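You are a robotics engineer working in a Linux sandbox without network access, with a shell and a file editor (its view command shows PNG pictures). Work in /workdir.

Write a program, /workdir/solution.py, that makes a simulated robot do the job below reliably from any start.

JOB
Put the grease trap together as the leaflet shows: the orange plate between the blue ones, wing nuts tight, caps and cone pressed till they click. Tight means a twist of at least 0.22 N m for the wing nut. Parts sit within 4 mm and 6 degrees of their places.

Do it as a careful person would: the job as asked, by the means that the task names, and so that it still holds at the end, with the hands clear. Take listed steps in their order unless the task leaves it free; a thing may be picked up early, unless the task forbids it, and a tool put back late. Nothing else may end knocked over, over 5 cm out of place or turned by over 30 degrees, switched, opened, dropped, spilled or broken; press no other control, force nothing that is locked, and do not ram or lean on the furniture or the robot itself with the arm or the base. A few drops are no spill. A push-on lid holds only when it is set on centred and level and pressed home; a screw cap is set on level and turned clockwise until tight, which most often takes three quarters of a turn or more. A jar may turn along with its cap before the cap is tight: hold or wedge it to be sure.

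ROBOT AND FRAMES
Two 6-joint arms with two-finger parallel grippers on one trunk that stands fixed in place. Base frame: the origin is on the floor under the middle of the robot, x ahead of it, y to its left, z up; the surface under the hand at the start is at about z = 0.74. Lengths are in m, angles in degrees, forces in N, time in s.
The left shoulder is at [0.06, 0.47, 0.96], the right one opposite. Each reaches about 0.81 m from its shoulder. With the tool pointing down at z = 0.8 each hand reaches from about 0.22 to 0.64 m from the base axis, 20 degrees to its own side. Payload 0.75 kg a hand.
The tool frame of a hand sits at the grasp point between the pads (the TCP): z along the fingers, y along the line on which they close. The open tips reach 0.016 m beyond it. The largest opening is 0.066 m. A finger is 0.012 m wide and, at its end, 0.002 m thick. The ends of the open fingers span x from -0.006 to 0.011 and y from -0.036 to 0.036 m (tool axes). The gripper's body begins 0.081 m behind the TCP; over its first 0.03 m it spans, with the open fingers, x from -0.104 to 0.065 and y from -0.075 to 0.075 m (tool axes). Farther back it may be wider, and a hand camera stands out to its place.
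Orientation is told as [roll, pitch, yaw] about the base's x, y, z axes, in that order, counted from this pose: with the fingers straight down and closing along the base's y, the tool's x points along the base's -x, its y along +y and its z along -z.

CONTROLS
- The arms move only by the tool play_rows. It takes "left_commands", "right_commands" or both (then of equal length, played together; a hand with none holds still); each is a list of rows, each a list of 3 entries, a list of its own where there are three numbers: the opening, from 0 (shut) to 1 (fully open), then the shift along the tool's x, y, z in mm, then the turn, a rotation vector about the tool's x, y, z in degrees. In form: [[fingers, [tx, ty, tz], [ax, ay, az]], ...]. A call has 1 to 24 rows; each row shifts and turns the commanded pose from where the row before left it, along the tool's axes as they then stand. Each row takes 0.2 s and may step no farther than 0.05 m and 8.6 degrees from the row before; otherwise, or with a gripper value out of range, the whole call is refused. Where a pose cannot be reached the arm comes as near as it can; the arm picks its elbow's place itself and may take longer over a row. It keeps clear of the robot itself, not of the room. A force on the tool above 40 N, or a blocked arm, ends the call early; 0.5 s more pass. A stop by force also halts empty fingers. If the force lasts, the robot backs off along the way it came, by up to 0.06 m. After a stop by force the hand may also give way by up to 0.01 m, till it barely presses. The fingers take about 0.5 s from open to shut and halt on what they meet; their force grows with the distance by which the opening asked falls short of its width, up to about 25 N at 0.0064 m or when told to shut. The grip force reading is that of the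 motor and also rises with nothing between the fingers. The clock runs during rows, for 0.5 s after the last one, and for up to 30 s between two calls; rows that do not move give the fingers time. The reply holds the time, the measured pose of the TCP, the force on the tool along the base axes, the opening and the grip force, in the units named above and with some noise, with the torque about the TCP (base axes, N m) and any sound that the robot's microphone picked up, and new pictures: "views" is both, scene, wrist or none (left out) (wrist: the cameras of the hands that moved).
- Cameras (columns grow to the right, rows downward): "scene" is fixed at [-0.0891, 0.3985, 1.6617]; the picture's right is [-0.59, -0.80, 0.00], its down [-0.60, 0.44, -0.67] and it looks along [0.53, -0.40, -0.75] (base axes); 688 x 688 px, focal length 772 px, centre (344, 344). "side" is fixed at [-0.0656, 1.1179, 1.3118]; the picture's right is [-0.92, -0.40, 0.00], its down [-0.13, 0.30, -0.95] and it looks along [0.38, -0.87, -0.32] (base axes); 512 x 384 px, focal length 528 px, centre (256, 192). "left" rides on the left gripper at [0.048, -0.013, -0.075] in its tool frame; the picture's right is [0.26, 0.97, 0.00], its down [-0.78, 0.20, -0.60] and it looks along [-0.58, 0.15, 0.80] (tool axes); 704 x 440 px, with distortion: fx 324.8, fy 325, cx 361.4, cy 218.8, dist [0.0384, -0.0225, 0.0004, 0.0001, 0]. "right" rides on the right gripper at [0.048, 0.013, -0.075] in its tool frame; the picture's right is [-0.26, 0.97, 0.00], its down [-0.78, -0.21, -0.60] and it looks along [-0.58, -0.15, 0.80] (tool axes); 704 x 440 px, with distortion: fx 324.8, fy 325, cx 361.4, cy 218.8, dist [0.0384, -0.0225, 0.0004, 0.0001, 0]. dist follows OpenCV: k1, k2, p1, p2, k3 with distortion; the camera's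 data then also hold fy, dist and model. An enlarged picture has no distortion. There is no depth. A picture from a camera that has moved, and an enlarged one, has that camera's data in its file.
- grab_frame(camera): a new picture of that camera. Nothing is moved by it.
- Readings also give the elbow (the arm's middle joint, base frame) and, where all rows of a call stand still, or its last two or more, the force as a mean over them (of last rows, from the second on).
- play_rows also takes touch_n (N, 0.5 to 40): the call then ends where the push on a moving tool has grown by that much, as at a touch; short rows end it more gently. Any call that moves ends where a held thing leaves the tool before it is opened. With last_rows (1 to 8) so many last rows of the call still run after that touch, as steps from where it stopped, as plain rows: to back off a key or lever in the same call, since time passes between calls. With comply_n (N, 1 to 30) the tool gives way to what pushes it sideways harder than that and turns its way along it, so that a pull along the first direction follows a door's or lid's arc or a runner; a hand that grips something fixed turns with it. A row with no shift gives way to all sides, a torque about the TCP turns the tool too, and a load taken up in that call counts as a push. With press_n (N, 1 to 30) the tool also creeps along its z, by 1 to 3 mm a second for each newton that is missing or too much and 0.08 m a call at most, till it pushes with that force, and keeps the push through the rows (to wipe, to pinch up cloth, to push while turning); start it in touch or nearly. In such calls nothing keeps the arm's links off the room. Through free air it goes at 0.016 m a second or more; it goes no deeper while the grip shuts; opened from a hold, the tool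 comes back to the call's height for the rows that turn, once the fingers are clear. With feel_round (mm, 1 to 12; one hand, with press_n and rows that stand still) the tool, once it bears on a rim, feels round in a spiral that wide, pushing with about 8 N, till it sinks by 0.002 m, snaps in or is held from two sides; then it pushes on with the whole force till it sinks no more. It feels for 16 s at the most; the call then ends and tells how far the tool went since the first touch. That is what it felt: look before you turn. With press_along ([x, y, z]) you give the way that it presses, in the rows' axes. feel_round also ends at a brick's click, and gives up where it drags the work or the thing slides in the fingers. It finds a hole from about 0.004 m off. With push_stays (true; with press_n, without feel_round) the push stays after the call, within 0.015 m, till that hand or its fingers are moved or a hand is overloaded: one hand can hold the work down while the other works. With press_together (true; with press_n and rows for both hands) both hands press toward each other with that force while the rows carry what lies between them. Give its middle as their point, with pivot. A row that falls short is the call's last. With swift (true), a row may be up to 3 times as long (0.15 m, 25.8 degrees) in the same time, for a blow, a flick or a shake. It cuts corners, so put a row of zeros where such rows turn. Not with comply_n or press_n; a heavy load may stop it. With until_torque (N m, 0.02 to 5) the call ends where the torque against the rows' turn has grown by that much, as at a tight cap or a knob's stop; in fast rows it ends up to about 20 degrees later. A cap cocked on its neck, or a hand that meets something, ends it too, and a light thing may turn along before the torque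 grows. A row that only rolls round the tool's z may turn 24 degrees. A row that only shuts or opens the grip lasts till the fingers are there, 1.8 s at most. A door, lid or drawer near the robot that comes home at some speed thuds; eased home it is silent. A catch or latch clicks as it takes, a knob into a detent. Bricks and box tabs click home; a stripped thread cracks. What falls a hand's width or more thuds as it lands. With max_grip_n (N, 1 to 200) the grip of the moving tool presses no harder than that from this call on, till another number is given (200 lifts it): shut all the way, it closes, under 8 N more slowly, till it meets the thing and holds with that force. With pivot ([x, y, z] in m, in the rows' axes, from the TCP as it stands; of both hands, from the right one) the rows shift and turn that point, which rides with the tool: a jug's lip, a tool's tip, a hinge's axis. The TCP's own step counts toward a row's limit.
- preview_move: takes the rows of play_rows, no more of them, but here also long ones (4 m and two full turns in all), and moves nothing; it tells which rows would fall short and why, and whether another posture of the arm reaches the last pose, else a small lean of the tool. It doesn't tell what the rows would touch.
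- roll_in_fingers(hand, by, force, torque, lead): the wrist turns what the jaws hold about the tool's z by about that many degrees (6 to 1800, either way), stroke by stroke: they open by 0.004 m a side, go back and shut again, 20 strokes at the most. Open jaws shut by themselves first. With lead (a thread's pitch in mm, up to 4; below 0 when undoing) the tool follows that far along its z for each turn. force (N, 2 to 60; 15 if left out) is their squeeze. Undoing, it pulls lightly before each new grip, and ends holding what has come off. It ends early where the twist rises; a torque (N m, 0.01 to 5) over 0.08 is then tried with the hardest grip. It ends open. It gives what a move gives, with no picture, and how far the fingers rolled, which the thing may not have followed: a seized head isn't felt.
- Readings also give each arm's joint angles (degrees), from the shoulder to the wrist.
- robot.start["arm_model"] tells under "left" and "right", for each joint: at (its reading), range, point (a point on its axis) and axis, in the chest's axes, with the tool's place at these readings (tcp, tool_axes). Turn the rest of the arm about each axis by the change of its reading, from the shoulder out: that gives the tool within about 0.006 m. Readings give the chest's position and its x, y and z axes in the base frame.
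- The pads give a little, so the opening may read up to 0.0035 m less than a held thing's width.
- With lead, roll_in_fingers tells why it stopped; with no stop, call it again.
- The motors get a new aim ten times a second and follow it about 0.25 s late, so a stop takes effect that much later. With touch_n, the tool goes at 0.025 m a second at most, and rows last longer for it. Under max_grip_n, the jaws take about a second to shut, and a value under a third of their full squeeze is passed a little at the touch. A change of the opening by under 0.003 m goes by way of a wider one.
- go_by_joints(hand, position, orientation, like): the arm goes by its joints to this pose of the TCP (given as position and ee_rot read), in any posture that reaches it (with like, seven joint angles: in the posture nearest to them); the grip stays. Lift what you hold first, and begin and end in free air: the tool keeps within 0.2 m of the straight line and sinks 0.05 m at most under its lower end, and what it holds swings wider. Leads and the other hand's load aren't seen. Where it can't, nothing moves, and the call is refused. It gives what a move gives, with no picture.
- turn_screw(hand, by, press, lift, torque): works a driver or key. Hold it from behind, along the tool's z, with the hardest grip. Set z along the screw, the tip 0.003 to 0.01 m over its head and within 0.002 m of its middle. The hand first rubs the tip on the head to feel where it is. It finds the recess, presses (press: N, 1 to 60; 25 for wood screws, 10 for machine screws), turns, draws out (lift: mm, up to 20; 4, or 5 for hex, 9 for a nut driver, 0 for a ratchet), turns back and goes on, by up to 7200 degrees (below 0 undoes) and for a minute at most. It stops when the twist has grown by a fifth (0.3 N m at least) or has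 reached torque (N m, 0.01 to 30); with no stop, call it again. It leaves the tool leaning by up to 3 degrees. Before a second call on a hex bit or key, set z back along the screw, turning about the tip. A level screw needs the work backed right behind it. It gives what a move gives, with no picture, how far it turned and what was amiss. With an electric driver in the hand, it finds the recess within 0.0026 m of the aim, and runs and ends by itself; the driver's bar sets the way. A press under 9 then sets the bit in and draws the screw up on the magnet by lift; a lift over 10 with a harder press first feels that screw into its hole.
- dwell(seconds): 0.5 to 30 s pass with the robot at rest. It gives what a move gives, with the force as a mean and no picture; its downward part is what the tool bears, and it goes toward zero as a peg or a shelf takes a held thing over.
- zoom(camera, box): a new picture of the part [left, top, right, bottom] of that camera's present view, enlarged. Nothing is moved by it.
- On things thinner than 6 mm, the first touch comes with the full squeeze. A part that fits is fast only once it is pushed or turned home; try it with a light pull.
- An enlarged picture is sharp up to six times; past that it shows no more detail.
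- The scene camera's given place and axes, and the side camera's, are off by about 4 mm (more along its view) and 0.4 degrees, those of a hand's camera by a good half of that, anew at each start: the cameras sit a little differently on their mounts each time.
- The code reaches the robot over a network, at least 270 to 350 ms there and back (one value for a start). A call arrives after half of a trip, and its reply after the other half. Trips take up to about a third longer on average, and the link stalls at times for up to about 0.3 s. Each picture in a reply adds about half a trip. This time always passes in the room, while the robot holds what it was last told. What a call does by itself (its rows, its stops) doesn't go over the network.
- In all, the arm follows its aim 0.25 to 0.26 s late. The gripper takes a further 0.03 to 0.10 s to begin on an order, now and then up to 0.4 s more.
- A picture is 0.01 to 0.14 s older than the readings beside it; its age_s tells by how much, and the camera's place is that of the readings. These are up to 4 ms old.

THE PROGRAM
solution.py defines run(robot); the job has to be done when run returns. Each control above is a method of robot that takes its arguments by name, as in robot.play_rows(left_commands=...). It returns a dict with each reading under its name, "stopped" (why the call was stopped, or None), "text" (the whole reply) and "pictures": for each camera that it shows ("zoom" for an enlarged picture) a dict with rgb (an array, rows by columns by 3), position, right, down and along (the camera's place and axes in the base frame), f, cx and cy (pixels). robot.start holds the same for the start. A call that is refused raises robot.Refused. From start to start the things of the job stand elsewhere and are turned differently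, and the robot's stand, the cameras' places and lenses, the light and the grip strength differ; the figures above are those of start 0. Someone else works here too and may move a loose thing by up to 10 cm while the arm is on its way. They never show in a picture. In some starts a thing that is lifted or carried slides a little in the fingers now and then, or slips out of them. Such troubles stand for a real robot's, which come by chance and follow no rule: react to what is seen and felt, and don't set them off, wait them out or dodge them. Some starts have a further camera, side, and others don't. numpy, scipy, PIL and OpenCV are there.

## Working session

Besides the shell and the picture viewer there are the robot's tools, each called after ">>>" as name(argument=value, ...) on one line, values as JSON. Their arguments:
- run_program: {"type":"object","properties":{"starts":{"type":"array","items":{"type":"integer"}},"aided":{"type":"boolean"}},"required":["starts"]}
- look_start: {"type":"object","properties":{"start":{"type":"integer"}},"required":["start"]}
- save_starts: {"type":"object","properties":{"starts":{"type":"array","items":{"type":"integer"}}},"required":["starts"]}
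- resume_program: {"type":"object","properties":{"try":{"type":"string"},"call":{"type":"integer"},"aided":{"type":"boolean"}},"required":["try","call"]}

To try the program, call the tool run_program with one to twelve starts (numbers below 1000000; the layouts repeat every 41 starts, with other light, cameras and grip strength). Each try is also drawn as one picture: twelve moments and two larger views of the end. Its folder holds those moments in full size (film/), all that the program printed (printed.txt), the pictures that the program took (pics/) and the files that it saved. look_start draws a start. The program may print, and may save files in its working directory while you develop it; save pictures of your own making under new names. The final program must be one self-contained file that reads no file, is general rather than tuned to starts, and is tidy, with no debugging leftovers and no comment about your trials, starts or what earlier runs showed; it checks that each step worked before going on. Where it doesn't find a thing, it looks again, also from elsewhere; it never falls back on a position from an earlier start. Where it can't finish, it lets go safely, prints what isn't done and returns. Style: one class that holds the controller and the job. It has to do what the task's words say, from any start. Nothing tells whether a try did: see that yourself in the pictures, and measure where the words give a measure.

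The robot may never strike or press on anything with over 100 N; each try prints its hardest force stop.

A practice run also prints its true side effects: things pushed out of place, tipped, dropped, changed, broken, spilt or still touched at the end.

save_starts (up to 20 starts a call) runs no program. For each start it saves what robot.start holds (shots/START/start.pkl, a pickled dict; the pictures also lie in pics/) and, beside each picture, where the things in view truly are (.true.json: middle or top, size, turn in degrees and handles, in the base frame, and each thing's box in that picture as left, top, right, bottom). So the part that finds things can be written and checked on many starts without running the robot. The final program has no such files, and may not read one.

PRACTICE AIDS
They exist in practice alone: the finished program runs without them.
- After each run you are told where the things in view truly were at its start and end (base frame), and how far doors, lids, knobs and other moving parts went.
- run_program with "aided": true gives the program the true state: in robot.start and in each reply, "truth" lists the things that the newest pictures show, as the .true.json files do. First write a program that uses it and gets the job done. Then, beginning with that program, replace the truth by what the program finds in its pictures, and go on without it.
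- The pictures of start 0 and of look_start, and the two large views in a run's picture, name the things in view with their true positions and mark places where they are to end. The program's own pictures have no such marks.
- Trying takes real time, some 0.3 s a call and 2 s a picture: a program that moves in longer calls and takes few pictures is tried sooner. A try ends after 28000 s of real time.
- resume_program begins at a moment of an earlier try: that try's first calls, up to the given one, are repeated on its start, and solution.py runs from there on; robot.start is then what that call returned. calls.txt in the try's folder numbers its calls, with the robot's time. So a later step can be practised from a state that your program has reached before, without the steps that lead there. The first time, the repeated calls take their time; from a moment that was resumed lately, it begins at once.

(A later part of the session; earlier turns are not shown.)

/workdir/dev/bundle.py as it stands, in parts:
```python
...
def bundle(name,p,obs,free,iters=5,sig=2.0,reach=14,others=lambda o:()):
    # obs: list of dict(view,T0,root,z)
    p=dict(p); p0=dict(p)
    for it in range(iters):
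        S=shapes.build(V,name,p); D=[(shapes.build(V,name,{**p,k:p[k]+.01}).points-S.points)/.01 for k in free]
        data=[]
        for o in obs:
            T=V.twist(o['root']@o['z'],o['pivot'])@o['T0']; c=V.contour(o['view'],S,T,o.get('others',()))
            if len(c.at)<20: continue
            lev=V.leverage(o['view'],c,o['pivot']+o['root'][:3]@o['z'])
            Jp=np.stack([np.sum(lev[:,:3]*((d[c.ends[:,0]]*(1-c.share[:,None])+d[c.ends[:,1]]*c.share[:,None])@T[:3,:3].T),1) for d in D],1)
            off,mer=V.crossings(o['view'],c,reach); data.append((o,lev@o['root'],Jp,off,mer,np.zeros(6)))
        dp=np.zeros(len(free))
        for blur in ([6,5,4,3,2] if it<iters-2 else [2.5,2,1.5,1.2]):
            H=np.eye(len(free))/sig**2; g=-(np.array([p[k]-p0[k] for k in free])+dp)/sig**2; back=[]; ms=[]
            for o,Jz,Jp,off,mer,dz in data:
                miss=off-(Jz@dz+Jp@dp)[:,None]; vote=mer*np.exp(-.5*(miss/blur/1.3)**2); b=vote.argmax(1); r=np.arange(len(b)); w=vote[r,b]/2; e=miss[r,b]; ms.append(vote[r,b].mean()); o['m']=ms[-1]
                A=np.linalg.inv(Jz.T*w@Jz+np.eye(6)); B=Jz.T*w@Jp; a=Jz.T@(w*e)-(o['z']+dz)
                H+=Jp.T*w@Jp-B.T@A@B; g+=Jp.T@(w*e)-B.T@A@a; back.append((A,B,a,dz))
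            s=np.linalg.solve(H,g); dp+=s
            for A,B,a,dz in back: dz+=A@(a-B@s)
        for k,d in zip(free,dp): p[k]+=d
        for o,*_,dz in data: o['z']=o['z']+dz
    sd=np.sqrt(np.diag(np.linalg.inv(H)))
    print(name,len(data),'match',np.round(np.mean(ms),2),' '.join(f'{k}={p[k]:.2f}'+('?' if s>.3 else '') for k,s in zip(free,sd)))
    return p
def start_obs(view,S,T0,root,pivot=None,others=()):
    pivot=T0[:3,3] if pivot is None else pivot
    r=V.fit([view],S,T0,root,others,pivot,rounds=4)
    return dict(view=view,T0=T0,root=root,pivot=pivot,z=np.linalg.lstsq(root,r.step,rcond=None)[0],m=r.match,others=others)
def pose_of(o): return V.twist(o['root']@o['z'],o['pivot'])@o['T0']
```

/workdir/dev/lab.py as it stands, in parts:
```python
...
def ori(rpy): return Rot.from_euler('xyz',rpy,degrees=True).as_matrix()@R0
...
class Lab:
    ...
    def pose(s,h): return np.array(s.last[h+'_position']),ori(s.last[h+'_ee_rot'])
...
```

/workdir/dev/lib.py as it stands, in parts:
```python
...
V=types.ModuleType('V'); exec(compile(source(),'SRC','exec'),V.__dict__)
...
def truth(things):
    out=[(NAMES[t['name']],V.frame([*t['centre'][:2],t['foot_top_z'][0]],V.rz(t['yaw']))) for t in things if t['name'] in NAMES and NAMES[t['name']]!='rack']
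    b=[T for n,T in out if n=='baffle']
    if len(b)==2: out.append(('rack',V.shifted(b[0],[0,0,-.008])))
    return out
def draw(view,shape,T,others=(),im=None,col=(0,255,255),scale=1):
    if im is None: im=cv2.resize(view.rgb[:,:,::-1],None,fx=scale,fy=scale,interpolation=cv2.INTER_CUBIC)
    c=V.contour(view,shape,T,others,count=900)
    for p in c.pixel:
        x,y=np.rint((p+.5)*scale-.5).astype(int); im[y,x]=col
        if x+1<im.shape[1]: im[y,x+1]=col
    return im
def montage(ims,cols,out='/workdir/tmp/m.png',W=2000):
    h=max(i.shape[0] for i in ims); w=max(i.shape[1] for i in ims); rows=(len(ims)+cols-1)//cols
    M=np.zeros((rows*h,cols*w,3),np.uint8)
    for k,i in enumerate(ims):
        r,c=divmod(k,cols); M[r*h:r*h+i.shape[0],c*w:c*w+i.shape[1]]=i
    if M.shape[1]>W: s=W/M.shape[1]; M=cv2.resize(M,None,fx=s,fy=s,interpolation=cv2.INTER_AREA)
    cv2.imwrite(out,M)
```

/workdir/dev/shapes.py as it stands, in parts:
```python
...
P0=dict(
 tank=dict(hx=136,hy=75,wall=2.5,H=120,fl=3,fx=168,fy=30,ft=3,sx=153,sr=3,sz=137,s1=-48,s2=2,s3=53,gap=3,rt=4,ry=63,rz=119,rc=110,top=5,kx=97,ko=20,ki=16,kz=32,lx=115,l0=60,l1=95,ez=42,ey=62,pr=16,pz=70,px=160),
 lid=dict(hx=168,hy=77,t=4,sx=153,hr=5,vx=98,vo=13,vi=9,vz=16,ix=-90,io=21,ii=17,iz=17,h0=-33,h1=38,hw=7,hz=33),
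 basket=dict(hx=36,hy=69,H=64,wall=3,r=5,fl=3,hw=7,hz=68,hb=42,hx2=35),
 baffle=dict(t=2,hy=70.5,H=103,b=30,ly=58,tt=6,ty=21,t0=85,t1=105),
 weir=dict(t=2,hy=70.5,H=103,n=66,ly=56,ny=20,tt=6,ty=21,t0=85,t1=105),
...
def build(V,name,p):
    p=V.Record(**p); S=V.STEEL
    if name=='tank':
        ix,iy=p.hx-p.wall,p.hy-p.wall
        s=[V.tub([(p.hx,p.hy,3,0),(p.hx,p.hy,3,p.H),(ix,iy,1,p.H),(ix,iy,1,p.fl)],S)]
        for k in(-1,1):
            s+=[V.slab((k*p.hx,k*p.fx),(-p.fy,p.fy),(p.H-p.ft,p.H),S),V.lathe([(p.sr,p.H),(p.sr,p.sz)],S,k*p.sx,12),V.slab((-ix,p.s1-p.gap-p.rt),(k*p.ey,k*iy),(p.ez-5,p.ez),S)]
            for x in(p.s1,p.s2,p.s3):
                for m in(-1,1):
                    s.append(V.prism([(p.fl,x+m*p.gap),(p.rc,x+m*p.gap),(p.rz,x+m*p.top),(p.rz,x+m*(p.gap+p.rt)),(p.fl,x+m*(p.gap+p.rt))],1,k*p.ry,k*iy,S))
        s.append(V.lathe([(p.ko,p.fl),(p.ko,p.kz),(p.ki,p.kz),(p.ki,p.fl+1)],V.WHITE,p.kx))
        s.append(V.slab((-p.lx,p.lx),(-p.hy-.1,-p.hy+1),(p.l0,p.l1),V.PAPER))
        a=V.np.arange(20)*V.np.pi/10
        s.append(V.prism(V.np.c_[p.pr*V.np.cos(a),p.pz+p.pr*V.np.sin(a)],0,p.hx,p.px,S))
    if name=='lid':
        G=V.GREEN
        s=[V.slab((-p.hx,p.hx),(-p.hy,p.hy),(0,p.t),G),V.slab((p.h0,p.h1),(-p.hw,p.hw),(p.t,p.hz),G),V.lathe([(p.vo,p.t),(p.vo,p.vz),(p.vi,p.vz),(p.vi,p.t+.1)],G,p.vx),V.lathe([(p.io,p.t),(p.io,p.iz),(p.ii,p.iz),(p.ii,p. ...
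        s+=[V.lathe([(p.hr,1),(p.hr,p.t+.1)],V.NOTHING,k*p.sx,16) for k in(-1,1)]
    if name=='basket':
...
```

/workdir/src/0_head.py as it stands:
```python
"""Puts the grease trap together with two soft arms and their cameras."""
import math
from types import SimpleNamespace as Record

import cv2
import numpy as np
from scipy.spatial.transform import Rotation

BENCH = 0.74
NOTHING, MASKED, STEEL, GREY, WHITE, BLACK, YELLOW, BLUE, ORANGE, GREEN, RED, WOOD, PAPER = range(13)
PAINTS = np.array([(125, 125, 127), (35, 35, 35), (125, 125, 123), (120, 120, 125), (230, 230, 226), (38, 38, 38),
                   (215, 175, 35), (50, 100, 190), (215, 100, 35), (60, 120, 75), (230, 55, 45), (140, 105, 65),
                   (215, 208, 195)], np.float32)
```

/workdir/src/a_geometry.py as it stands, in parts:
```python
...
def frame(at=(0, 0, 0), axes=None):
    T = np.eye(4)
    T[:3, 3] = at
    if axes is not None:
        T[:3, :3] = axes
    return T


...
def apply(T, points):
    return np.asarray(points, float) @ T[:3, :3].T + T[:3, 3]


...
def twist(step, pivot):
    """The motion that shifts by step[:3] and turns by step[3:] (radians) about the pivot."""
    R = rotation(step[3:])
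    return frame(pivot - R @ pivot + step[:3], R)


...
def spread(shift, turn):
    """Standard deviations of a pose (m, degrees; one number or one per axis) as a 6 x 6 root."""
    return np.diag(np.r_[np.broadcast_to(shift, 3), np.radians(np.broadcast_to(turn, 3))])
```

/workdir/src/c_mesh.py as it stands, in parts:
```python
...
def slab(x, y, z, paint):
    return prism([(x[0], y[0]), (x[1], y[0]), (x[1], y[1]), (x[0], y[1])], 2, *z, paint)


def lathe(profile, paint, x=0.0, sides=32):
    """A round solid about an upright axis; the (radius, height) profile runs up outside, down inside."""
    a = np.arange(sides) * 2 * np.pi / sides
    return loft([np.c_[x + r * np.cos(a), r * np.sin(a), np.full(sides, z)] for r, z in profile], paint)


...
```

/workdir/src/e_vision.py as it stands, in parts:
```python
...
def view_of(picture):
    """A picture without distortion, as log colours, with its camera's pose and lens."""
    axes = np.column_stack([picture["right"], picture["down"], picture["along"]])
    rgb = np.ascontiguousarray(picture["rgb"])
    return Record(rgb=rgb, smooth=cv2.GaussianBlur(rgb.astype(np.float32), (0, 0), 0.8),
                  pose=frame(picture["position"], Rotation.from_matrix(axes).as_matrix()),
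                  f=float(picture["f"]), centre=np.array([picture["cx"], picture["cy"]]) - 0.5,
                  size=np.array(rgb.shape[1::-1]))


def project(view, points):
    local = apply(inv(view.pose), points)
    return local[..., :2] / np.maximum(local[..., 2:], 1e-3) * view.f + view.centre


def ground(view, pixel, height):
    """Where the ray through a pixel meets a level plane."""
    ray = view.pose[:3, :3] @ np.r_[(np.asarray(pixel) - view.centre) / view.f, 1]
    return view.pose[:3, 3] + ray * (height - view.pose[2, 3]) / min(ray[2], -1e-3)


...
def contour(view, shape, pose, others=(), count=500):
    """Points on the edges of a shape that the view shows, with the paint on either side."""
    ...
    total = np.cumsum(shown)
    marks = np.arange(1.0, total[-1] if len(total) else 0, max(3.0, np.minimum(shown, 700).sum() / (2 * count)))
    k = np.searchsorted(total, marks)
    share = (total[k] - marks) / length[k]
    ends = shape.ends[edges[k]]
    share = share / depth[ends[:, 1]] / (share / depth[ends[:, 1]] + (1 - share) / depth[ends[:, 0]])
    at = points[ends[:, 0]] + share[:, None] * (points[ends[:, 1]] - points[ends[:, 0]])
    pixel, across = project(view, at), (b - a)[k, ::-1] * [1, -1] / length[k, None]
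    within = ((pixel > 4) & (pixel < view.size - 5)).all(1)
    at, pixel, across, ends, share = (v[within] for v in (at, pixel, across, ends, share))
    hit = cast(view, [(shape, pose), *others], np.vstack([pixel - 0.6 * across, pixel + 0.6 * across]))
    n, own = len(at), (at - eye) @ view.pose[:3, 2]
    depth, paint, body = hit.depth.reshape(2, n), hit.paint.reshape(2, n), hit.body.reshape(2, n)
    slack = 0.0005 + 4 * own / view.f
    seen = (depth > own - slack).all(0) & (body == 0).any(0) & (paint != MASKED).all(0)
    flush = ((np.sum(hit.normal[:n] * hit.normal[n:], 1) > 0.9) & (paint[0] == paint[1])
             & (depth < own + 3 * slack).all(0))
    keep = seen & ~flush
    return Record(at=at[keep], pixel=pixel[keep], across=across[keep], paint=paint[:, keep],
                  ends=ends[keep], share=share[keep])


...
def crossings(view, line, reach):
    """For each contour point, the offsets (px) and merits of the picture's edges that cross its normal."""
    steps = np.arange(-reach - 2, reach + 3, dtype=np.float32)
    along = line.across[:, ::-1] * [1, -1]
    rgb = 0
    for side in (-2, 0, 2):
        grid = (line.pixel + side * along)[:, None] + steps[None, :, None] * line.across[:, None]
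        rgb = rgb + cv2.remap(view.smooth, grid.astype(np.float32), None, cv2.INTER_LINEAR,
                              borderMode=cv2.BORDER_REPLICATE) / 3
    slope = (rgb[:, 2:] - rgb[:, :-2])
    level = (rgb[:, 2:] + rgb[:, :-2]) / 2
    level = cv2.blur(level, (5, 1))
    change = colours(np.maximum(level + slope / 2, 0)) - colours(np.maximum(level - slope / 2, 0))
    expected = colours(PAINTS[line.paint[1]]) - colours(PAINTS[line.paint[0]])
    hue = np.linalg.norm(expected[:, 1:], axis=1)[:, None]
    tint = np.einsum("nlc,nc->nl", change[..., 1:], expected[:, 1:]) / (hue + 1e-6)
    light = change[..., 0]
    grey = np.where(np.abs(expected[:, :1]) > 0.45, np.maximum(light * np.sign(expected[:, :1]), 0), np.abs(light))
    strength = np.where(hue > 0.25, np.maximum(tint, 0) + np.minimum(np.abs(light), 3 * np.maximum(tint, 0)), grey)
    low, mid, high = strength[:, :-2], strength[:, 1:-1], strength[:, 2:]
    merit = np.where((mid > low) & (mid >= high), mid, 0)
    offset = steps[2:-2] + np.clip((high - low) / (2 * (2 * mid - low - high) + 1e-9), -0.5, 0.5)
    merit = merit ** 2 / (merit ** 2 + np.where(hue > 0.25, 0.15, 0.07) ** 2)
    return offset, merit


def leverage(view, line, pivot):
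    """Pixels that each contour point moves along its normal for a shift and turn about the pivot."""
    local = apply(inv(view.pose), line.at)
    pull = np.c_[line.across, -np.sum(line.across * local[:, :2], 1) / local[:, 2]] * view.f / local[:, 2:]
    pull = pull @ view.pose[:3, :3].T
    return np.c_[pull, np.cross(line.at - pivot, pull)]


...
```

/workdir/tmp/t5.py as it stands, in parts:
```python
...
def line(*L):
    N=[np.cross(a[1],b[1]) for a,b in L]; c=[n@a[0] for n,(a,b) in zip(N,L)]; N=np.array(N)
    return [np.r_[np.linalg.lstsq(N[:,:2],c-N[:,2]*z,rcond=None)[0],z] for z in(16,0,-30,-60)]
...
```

View /workdir/tmp/m.png

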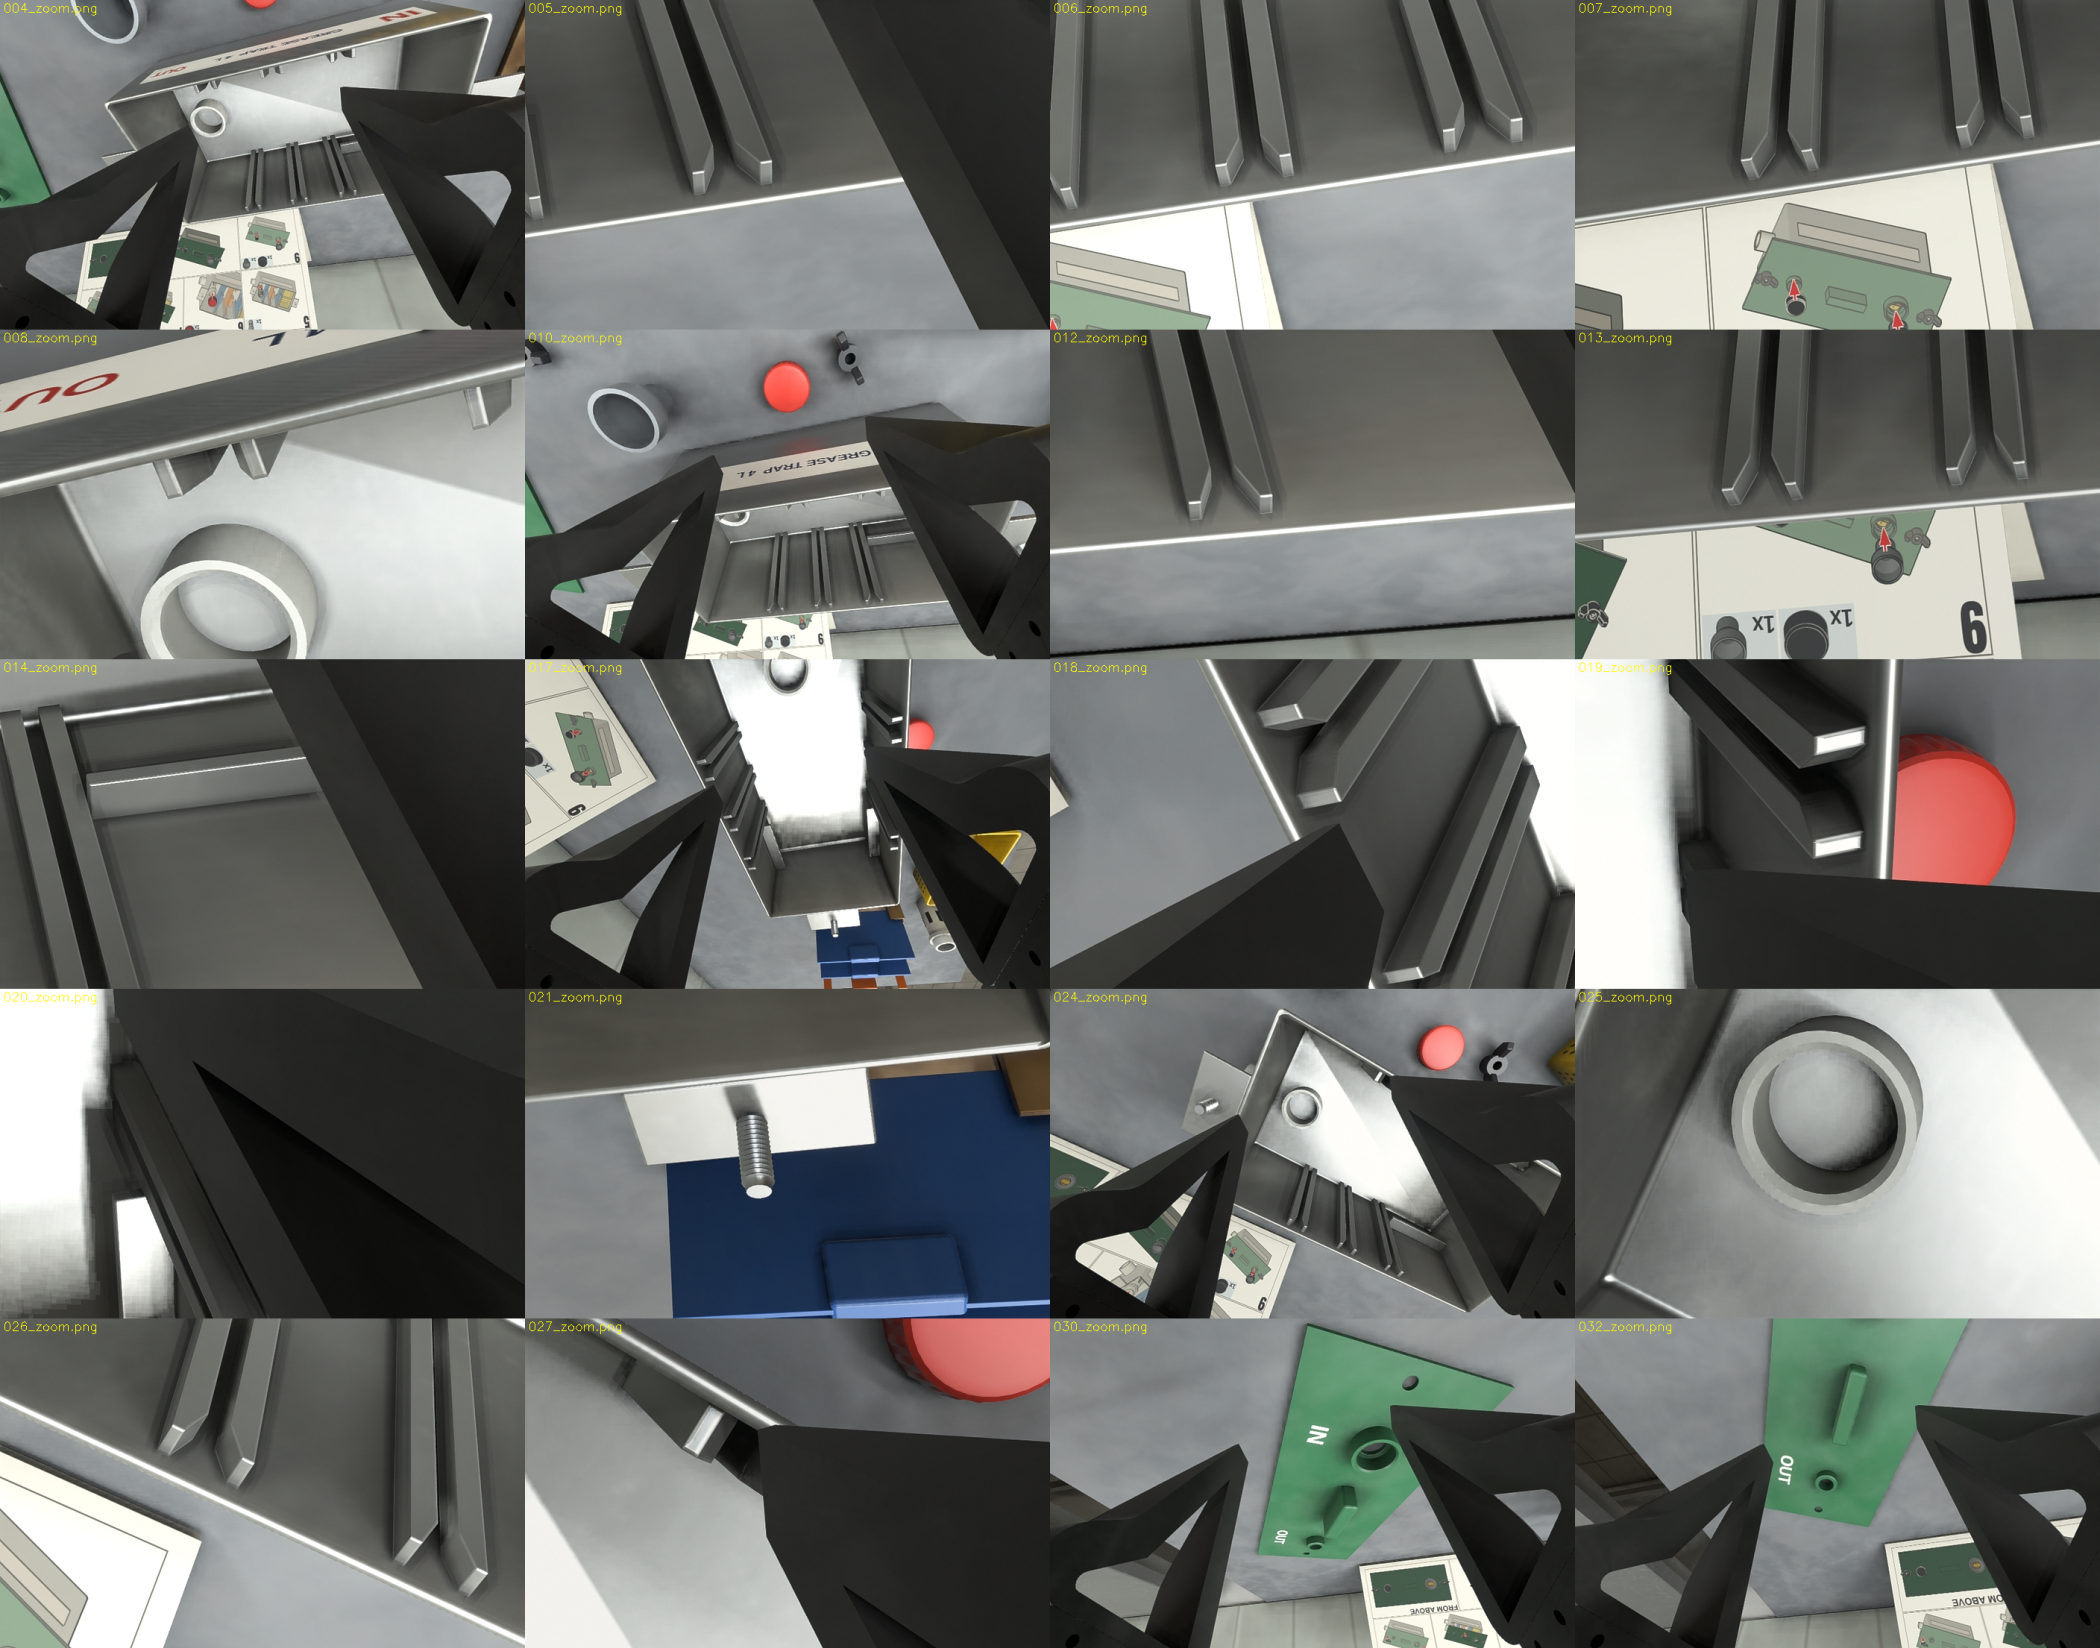

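```bash
cd /workdir; python - <<'EOF'
s=open('src/e_vision.py').read()
s=s.replace('''size=np.array(rgb.shape[1::-1]))''','''size=np.array(rgb.shape[1::-1]), blind=np.zeros(rgb.shape[:2], np.uint8))''')
s=s.replace('''def ground(view''','''def blot(view, pieces, margin):
    """Marks as blind what lies behind convex pieces, given by their corners."""
    cover = np.zeros_like(view.blind)
    for corners in pieces:
        depth = apply(inv(view.pose), corners)[:, 2] - 0.004
        i, j = np.nonzero((depth[:, None] > 0) & (depth <= 0))
        cuts = corners[i] + (corners[j] - corners[i]) * (depth[i] / (depth[i] - depth[j]))[:, None]
        if depth.max() > 0:
            pixels = np.clip(project(view, np.vstack([corners[depth > 0], cuts])), -3e4, 3e4)
            cv2.fillConvexPoly(cover, cv2.convexHull(np.rint(pixels).astype(np.int32)), 1)
    view.blind |= cv2.dilate(cover, np.ones((2 * margin + 1,) * 2, np.uint8))


def ground(view''')
s=s.replace('''    within = ((pixel > 4) & (pixel < view.size - 5)).all(1)
''','''    within = np.flatnonzero(((pixel > 4) & (pixel < view.size - 5)).all(1))
    within = within[view.blind[tuple(pixel[within].astype(int).T[::-1])] == 0]
''')
s=s.replace(" & (paint != MASKED).all(0)","")
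s=s.replace('''    offset = steps[2:-2]''','''    grid = (line.pixel[:, None] + steps[None, 2:-2, None] * line.across[:, None]).astype(np.float32)
    merit[cv2.remap(view.blind, grid, None, cv2.INTER_NEAREST) > 0] = 0
    offset = steps[2:-2]''')
open('src/e_vision.py','w').write(s)
s=open('src/0_head.py').read()
s=s.replace("NOTHING, MASKED, STEEL","NOTHING, STEEL").replace("range(13)","range(12)").replace("(125, 125, 127), (35, 35, 35), ","(125, 125, 127), ")
open('src/0_head.py','w').write(s)

s=open('dev/shapes.py').read()
a=s.index("        ix,iy=p.hx-p.wall"); b=s.index("        for k in(-1,1):\n            s+=[V.slab((k*p.hx")
s=s[:a]+'''        ix,iy=p.hx-p.wall,p.hy-p.wall; w=p.wall/2; np=V.np
        s=[V.tub([(p.hx-2,p.hy-2,p.cr-2,0),(p.hx,p.hy,p.cr,p.b0)]+[(p.hx-w+w*np.cos(a),p.hy-w+w*np.cos(a),p.cr-w+w*np.cos(a),p.H-w+w*np.sin(a)) for a in np.radians(np.arange(0,181,36))]+[(ix,iy,p.cr-p.wall,p.fl)],S)]
'''+s[b:]
s=s.replace("(p.H-p.ft,p.H),S),V.lathe([(p.sr,p.H),(p.sr,p.sz)],S,k*p.sx,12)","(p.fz-p.ft,p.fz),S),V.lathe([(p.sr,p.fz),(p.sr,p.sz-1),(p.sr-1,p.sz)],S,k*p.sx,12)")
s=s.replace("(p.ez-5,p.ez)","(p.ez-p.et,p.ez)").replace("(p.ki,p.kz),(p.ki,p.fl+1)","(p.kc,p.kz),(p.ki,p.kz-p.kc+p.ki),(p.ki,p.fl+.5)")
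s=s.replace("tank=dict(hx=136","tank=dict(cr=4,b0=2,fz=118,et=6,kc=18.5,hx=136")
s+='''
def finger_pieces(V,opening):
    np=V.np; a=np.radians(np.arange(-30,151,30))
    P=[np.array([(-27.5,7,-59),(24.4,7,-59),(24.4,33,-59),(-27.5,32,-59),(-1.3,0,16.5),(8.7,0,16.5),(8.7,.8,16.5),(-1.3,.8,16.5)]),
       np.array([(17.6+10*np.cos(t),y,-48.8+10*np.sin(t)) for t in a for y in(7,27)]),np.array([(x,y,z) for x in(-28,21.5) for y in(7,27) for z in(-74,-48)])]
    return [(p/1000+[0,opening/2,0])*[1,k,1] for p in P for k in(1,-1)]
'''
open('dev/shapes.py','w').write(s)

s=open('dev/bundle.py').read()
a=s.index("            T=V.twist(o['root']@o['z']"); b=s.index("        dp=np.zeros")
s=s[:a]+'''            T=V.twist(o['root']@o['z'],o['pivot'])@o['T0']; L=[]
            for v in o.get('views') or [o['view']]:
                c=V.contour(v,S,T,o.get('others',()))
                if len(c.at)<20: continue
                lev=V.leverage(v,c,o['pivot']+o['root'][:3]@o['z'])
                Jp=np.stack([np.sum(lev[:,:3]*((d[c.ends[:,0]]*(1-c.share[:,None])+d[c.ends[:,1]]*c.share[:,None])@T[:3,:3].T),1) for d in D],1)
                k=2.5 if v.f>1000 and 'views' in o else 1
                off,mer=V.crossings(v,c,reach); L.append((lev@o['root']/k,Jp/k,off/k,mer))
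            if L: data.append((o,*map(np.vstack,zip(*L)),np.zeros(6)))
'''+s[b:]
open('dev/bundle.py','w').write(s)
EOF
cat > tmp/t9.py <<'EOF'
import sys; sys.path.insert(0,'/workdir/dev')
from bundle import *
import shapes
from lab import ori
P=dict(shapes.P0['tank']); P.update(hx=134.5,hy=75,wall=2.5,H=119,fz=119,fl=6,fx=168,sx=152,sr=3.5,sz=137,s1=-47,s2=3,s3=53,gap=2.3,rt=5.5,top=5.3,ry=65,rz=114,rc=108,kx=98,ko=21.3,ki=16.2,kz=30,lx=115,l0=56,l1=93,ez=42,ey=62,pr=15,pz=32,px=164)
S=shapes.build(V,'tank',P)
def hv(r,l,h):
    v=V.view_of(r['pictures']['zoom']); tool=V.frame(l[h+'_position'],ori(l[h+'_ee_rot']))
    V.blot(v,[V.apply(tool,p) for p in shapes.finger_pieces(V,l[h+'_opening'])],int(v.f/22)); return v
obs=[]
log=pickle.load(open('runs/012_start18/log.pkl','rb')); T0=V.frame([.485,-.05,.74],V.rz(-90))
for k in range(4):
    views=[hv(r,l,'right') for n,tag,kk,r,c,l in log if tag in(f'wide{k}',f'd{k}')]
    piv=views[0].pose[:3,3]+[0,0,.1]; o=start_obs(views[0],S,T0,V.spread(.007,2.2),piv); o['views']=views; obs.append(o); print(o['m'],o['z'])
old=pickle.load(open('tmp/kerr.pkl','rb')); 
for st in(1,2):
    log=pickle.load(open(f'runs/010_start{st}/log.pkl','rb')); T0=[t for n,t in truth(json.load(open(f'shots/{st}/pics/000_scene.true.json'))['things']) if n=='tank'][0]
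    L=[(kk['camera'],r,l) for n,tag,kk,r,c,l in log if n=='zoom' and kk['camera']!='scene']
    for (h,r,l),e in zip(L,[e for e in old if e[0]==st]):
        v=hv(r,l,h); G=e[3]@V.inv(e[4])@T0
        o=start_obs(v,S,G,V.spread(.003,.8),v.pose[:3,3])
        if o['m']>.5: obs.append(o)
_,OBS=pickle.load(open('tmp/parts2.pkl','rb'))
for o in OBS['tank']:
    o['view'].blind=np.zeros((688,688),np.uint8); o['root']=V.spread(.0007,.1); o['z']*=0; obs.append(o)
P=bundle('tank',P,obs,'hx hy H fz fl fy sx s1 s2 s3 ry rz kx ko ki kz lx l0 l1 ez ey'.split(),iters=4,sig=1,reach=14)
P=bundle('tank',P,obs,'hx hy H fz fl fx fy ft sx sr sz s1 s2 s3 gap rt top ry rz rc kx ko ki kc kz lx l0 l1 ez ey et b0 pr pz px'.split(),iters=3,sig=.7,reach=12)
print(np.round([o['m'] for o in obs],2))
pickle.dump((P,obs),open('tmp/tank2.pkl','wb'))
S=shapes.build(V,'tank',P)
montage([draw(obs[k]['views'][j],S,pose_of(obs[k])) for k,j in[(0,0),(0,2),(0,4),(1,0),(1,1),(1,3),(2,0),(2,2),(2,4),(3,0),(3,1),(3,2)]],3)
EOF
python tmp/t9.py
```

```text
0.739415919334603 [ 0.95 -1.23 -0.63  0.38  0.75 -0.98]
0.7383690545151026 [ 1.39 -0.73 -0.84  0.01  0.89 -1.24]
0.6961918322770313 [ 1.17 -0.97 -0.93  0.34  0.97 -1.02]
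0.6920901028855593 [ 0.94 -1.03 -0.9   0.3   0.63 -1.03]
tank 54 match 0.75 hx=133.88 hy=74.82 H=118.55 fz=118.67 fl=9.29 fy=29.87 sx=151.58 s1=-45.06 s2=4.94 s3=54.79 ry=64.98 rz=114.90 kx=97.98 ko=21.03 ki=16.41 kz=31.07 lx=115.08 l0=56.09 l1=92.51 ez=44.35 ey=60.23
tank 54 match 0.78 hx=133.86 hy=74.80 H=118.63 fz=118.75 fl=9.40 fx=167.75 fy=29.80 ft=0.53 sx=151.62 sr=3.41 sz=137.44 s1=-45.07 s2=4.96 s3=54.97 gap=2.28 rt=6.25 top=5.86 ry=65.09 rz=115.21 rc=108.41 kx=98.16 ko=21.03 ki=16.41 kc=18.80 kz=31.18 lx=115.17 l0=56.15 l1=92.60 ez=44.39 ey=58.05 et=2.67 b0=1.35 pr=14.91 pz=31.46 px=162.96
[0.86 0.87 0.85 0.8  0.77 0.79 0.78 0.74 0.8  0.79 0.82 0.81 0.81 0.82 0.76 0.87 0.8  0.75 0.8  0.8  0.75 0.83 0.76 0.79 0.8  0.8  0.74 0.79 0.73 0.76 0.81 0.81 0.83
 0.79 0.76 0.82 0.79 0.74 0.72 0.84 0.74 0.81 0.79 0.73 0.73 0.74 0.76 0.73 0.79 0.59 0.78 0.76 0.79 0.76]
```

View /workdir/tmp/m.png

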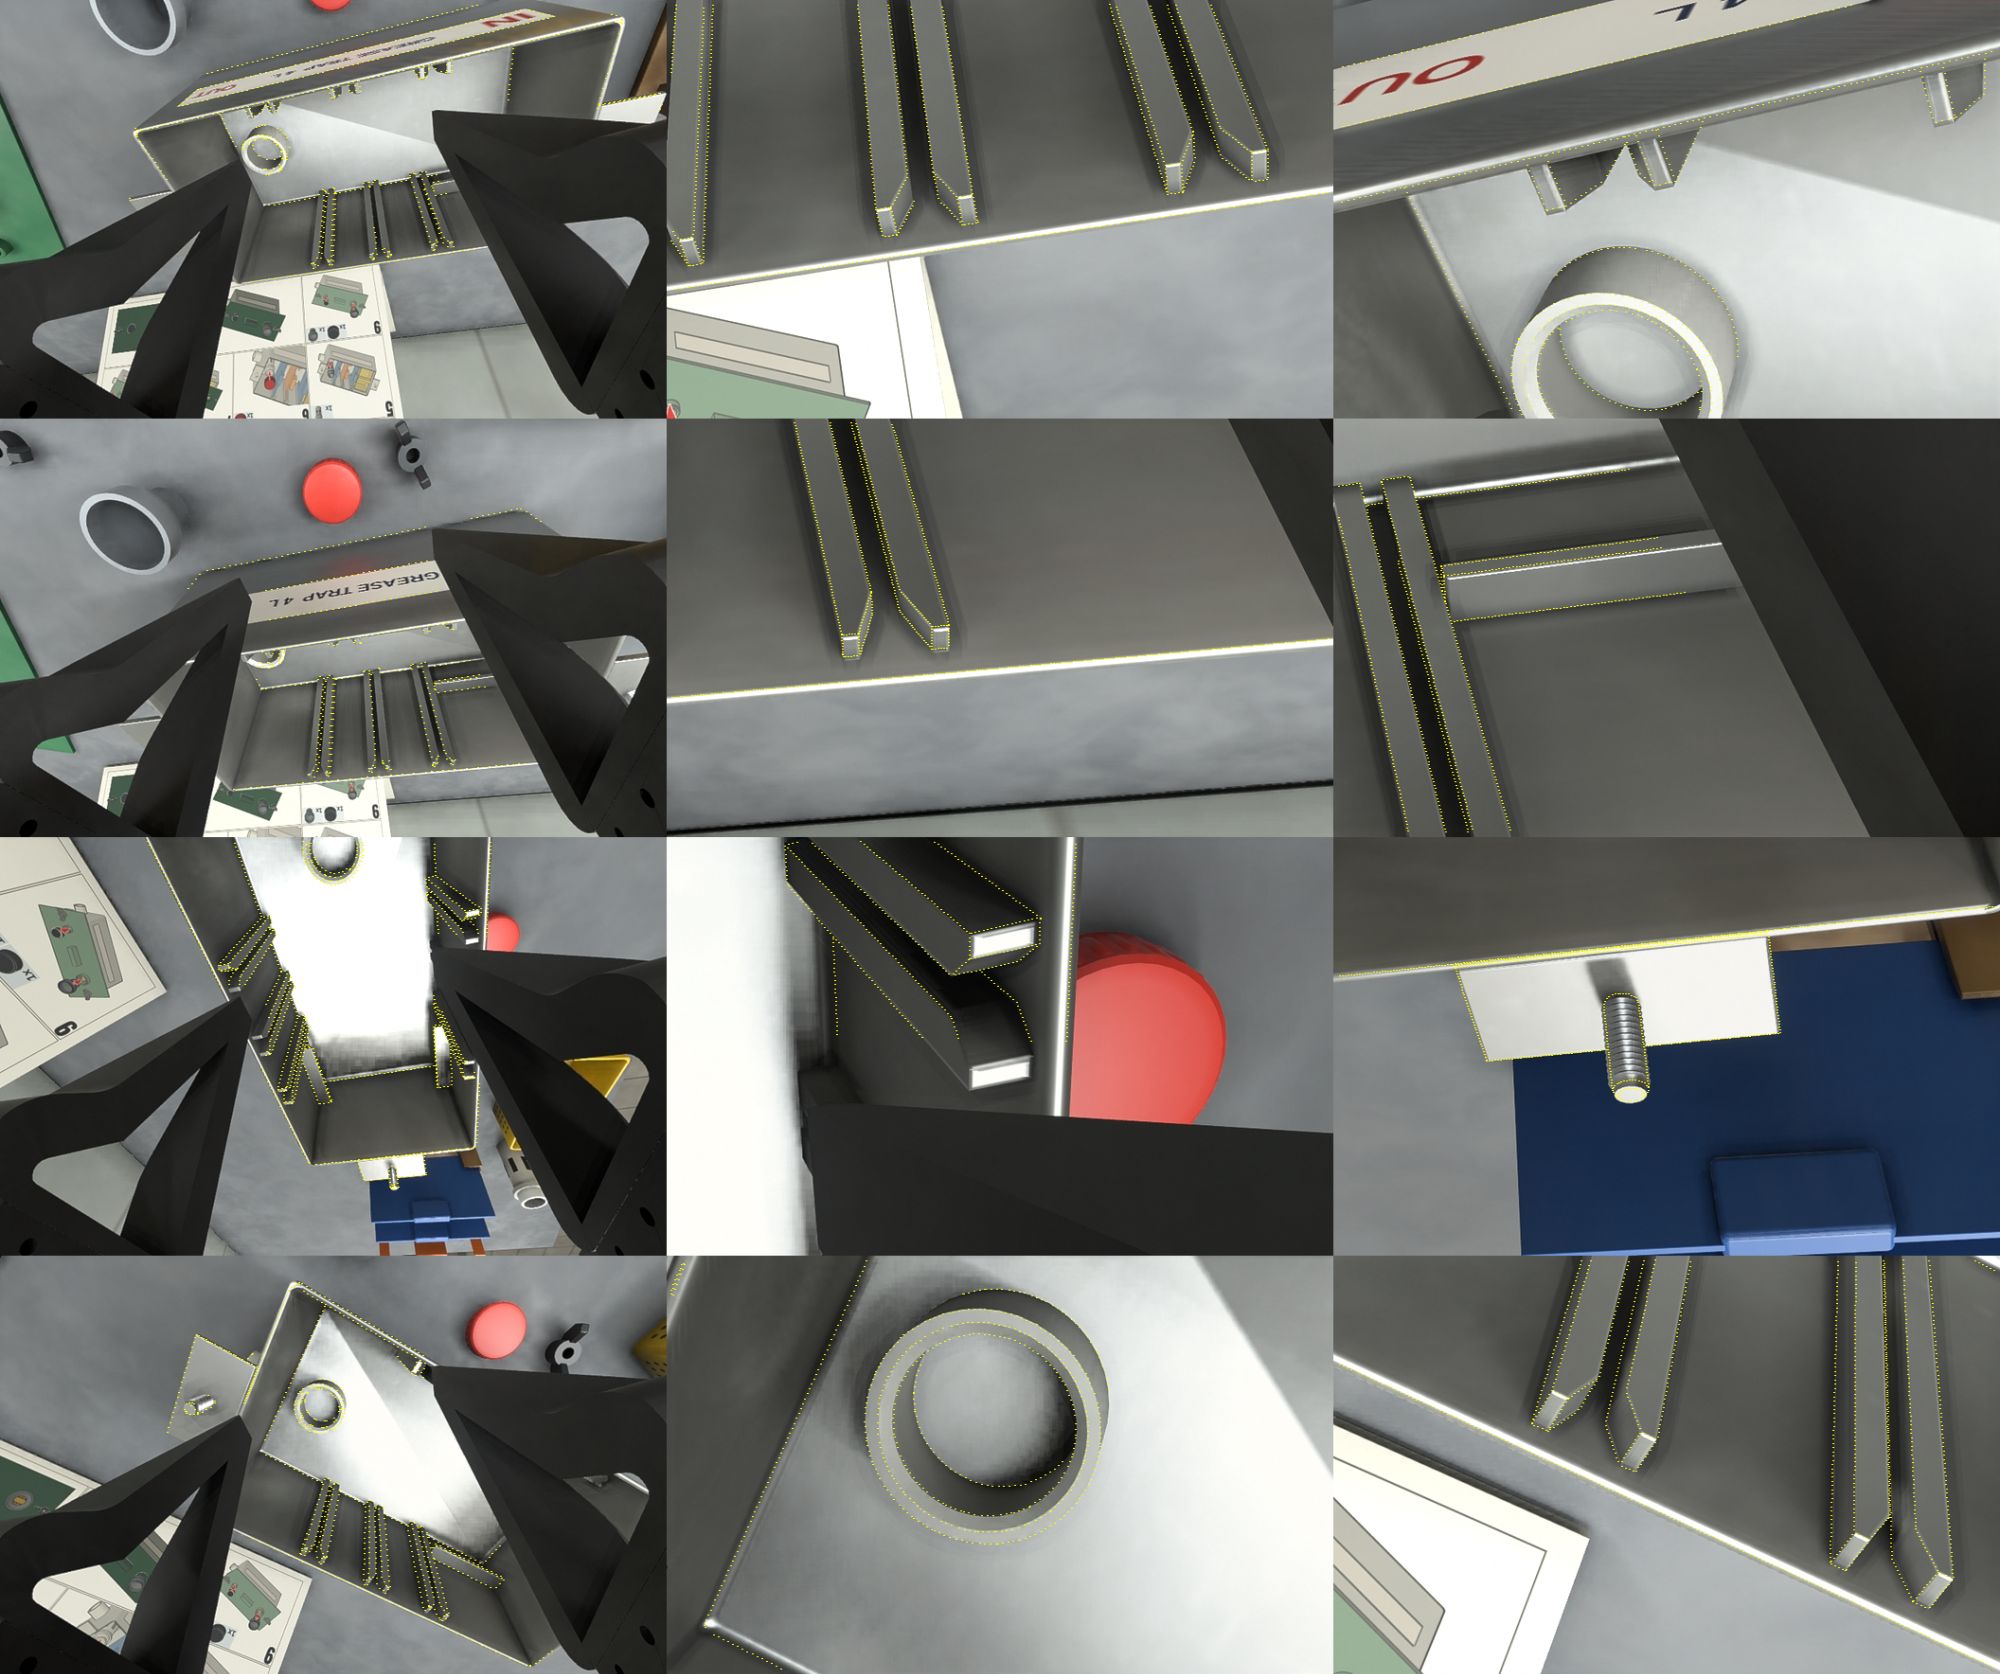

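```bash
cd /workdir; cat > tmp/t10.py <<'EOF'
import sys; sys.path.insert(0,'/workdir/dev')
from bundle import *
import shapes
from lab import ori
Ps,OBS=pickle.load(open('tmp/parts2.pkl','rb'))
P=Ps['lid']; P.update(hw=6,hz=29,io=21,ii=16.5,hr=4.5,t=4); S=shapes.build(V,'lid',P)
def hv(r,l,h):
    v=V.view_of(r['pictures']['zoom']); tool=V.frame(l[h+'_position'],ori(l[h+'_ee_rot']))
    V.blot(v,[V.apply(tool,p) for p in shapes.finger_pieces(V,l[h+'_opening'])],int(v.f/22)); return v
obs=[]
log=pickle.load(open('runs/012_start18/log.pkl','rb')); T0=V.frame([.457,-.497,.74],V.rz(-27))
for n,tag,kk,r,c,l in log:
    if tag=='lid': v=hv(r,l,'right'); obs.append(start_obs(v,S,T0,V.spread(.007,2.2),v.pose[:3,3]+[0,0,.1]))
for st in range(3,9):
    log=pickle.load(open(f'runs/011_start{st}/log.pkl','rb')); T0=[t for n,t in truth(json.load(open(f'shots/{st}/pics/000_scene.true.json'))['things']) if n=='lid'][0]
    n,tag,kk,r,c,l=[e for e in log if e[1]=='finger'][1]; v=hv(r,l,'right'); obs.append(start_obs(v,S,T0,V.spread(.007,2.2),v.pose[:3,3]+[0,0,.1]))
print(np.round([o['m'] for o in obs],2)); obs=[o for o in obs if o['m']>.5]
for o in OBS['lid']: o['view'].blind=np.zeros((688,688),np.uint8); obs.append(o)
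P=bundle('lid',P,obs,'t sx hr vx vo vi vz ix io ii iz h0 h1 hw hz'.split(),iters=4,sig=1,reach=8)
S=shapes.build(V,'lid',P)
def crop(o,q,w):
    im=draw(o['view'],S,pose_of(o),scale=4); m=V.project(o['view'],V.apply(pose_of(o),q))*4
    return cv2.warpAffine(im,np.array([[300/w,0,300-m[0]*300/w],[0,300/w,300-m[1]*300/w]]),(600,600),flags=cv2.INTER_AREA)
montage([crop(obs[k],[x,0,.01],300) for k,x in[(0,-.11),(0,.05),(1,0),(-1,0),(-3,0),(-4,-.1)]],3)
EOF
python tmp/t10.py
```

```text
[0.77 0.63 0.75 0.66 0.7  0.75 0.71 0.74]
lid 13 match 0.75 t=3.94 sx=152.01 hr=3.99 vx=98.02 vo=12.52 vi=7.88 vz=14.60 ix=-93.31 io=19.25 ii=17.37 iz=17.19 h0=-33.84 h1=34.43 hw=6.90 hz=30.13
```

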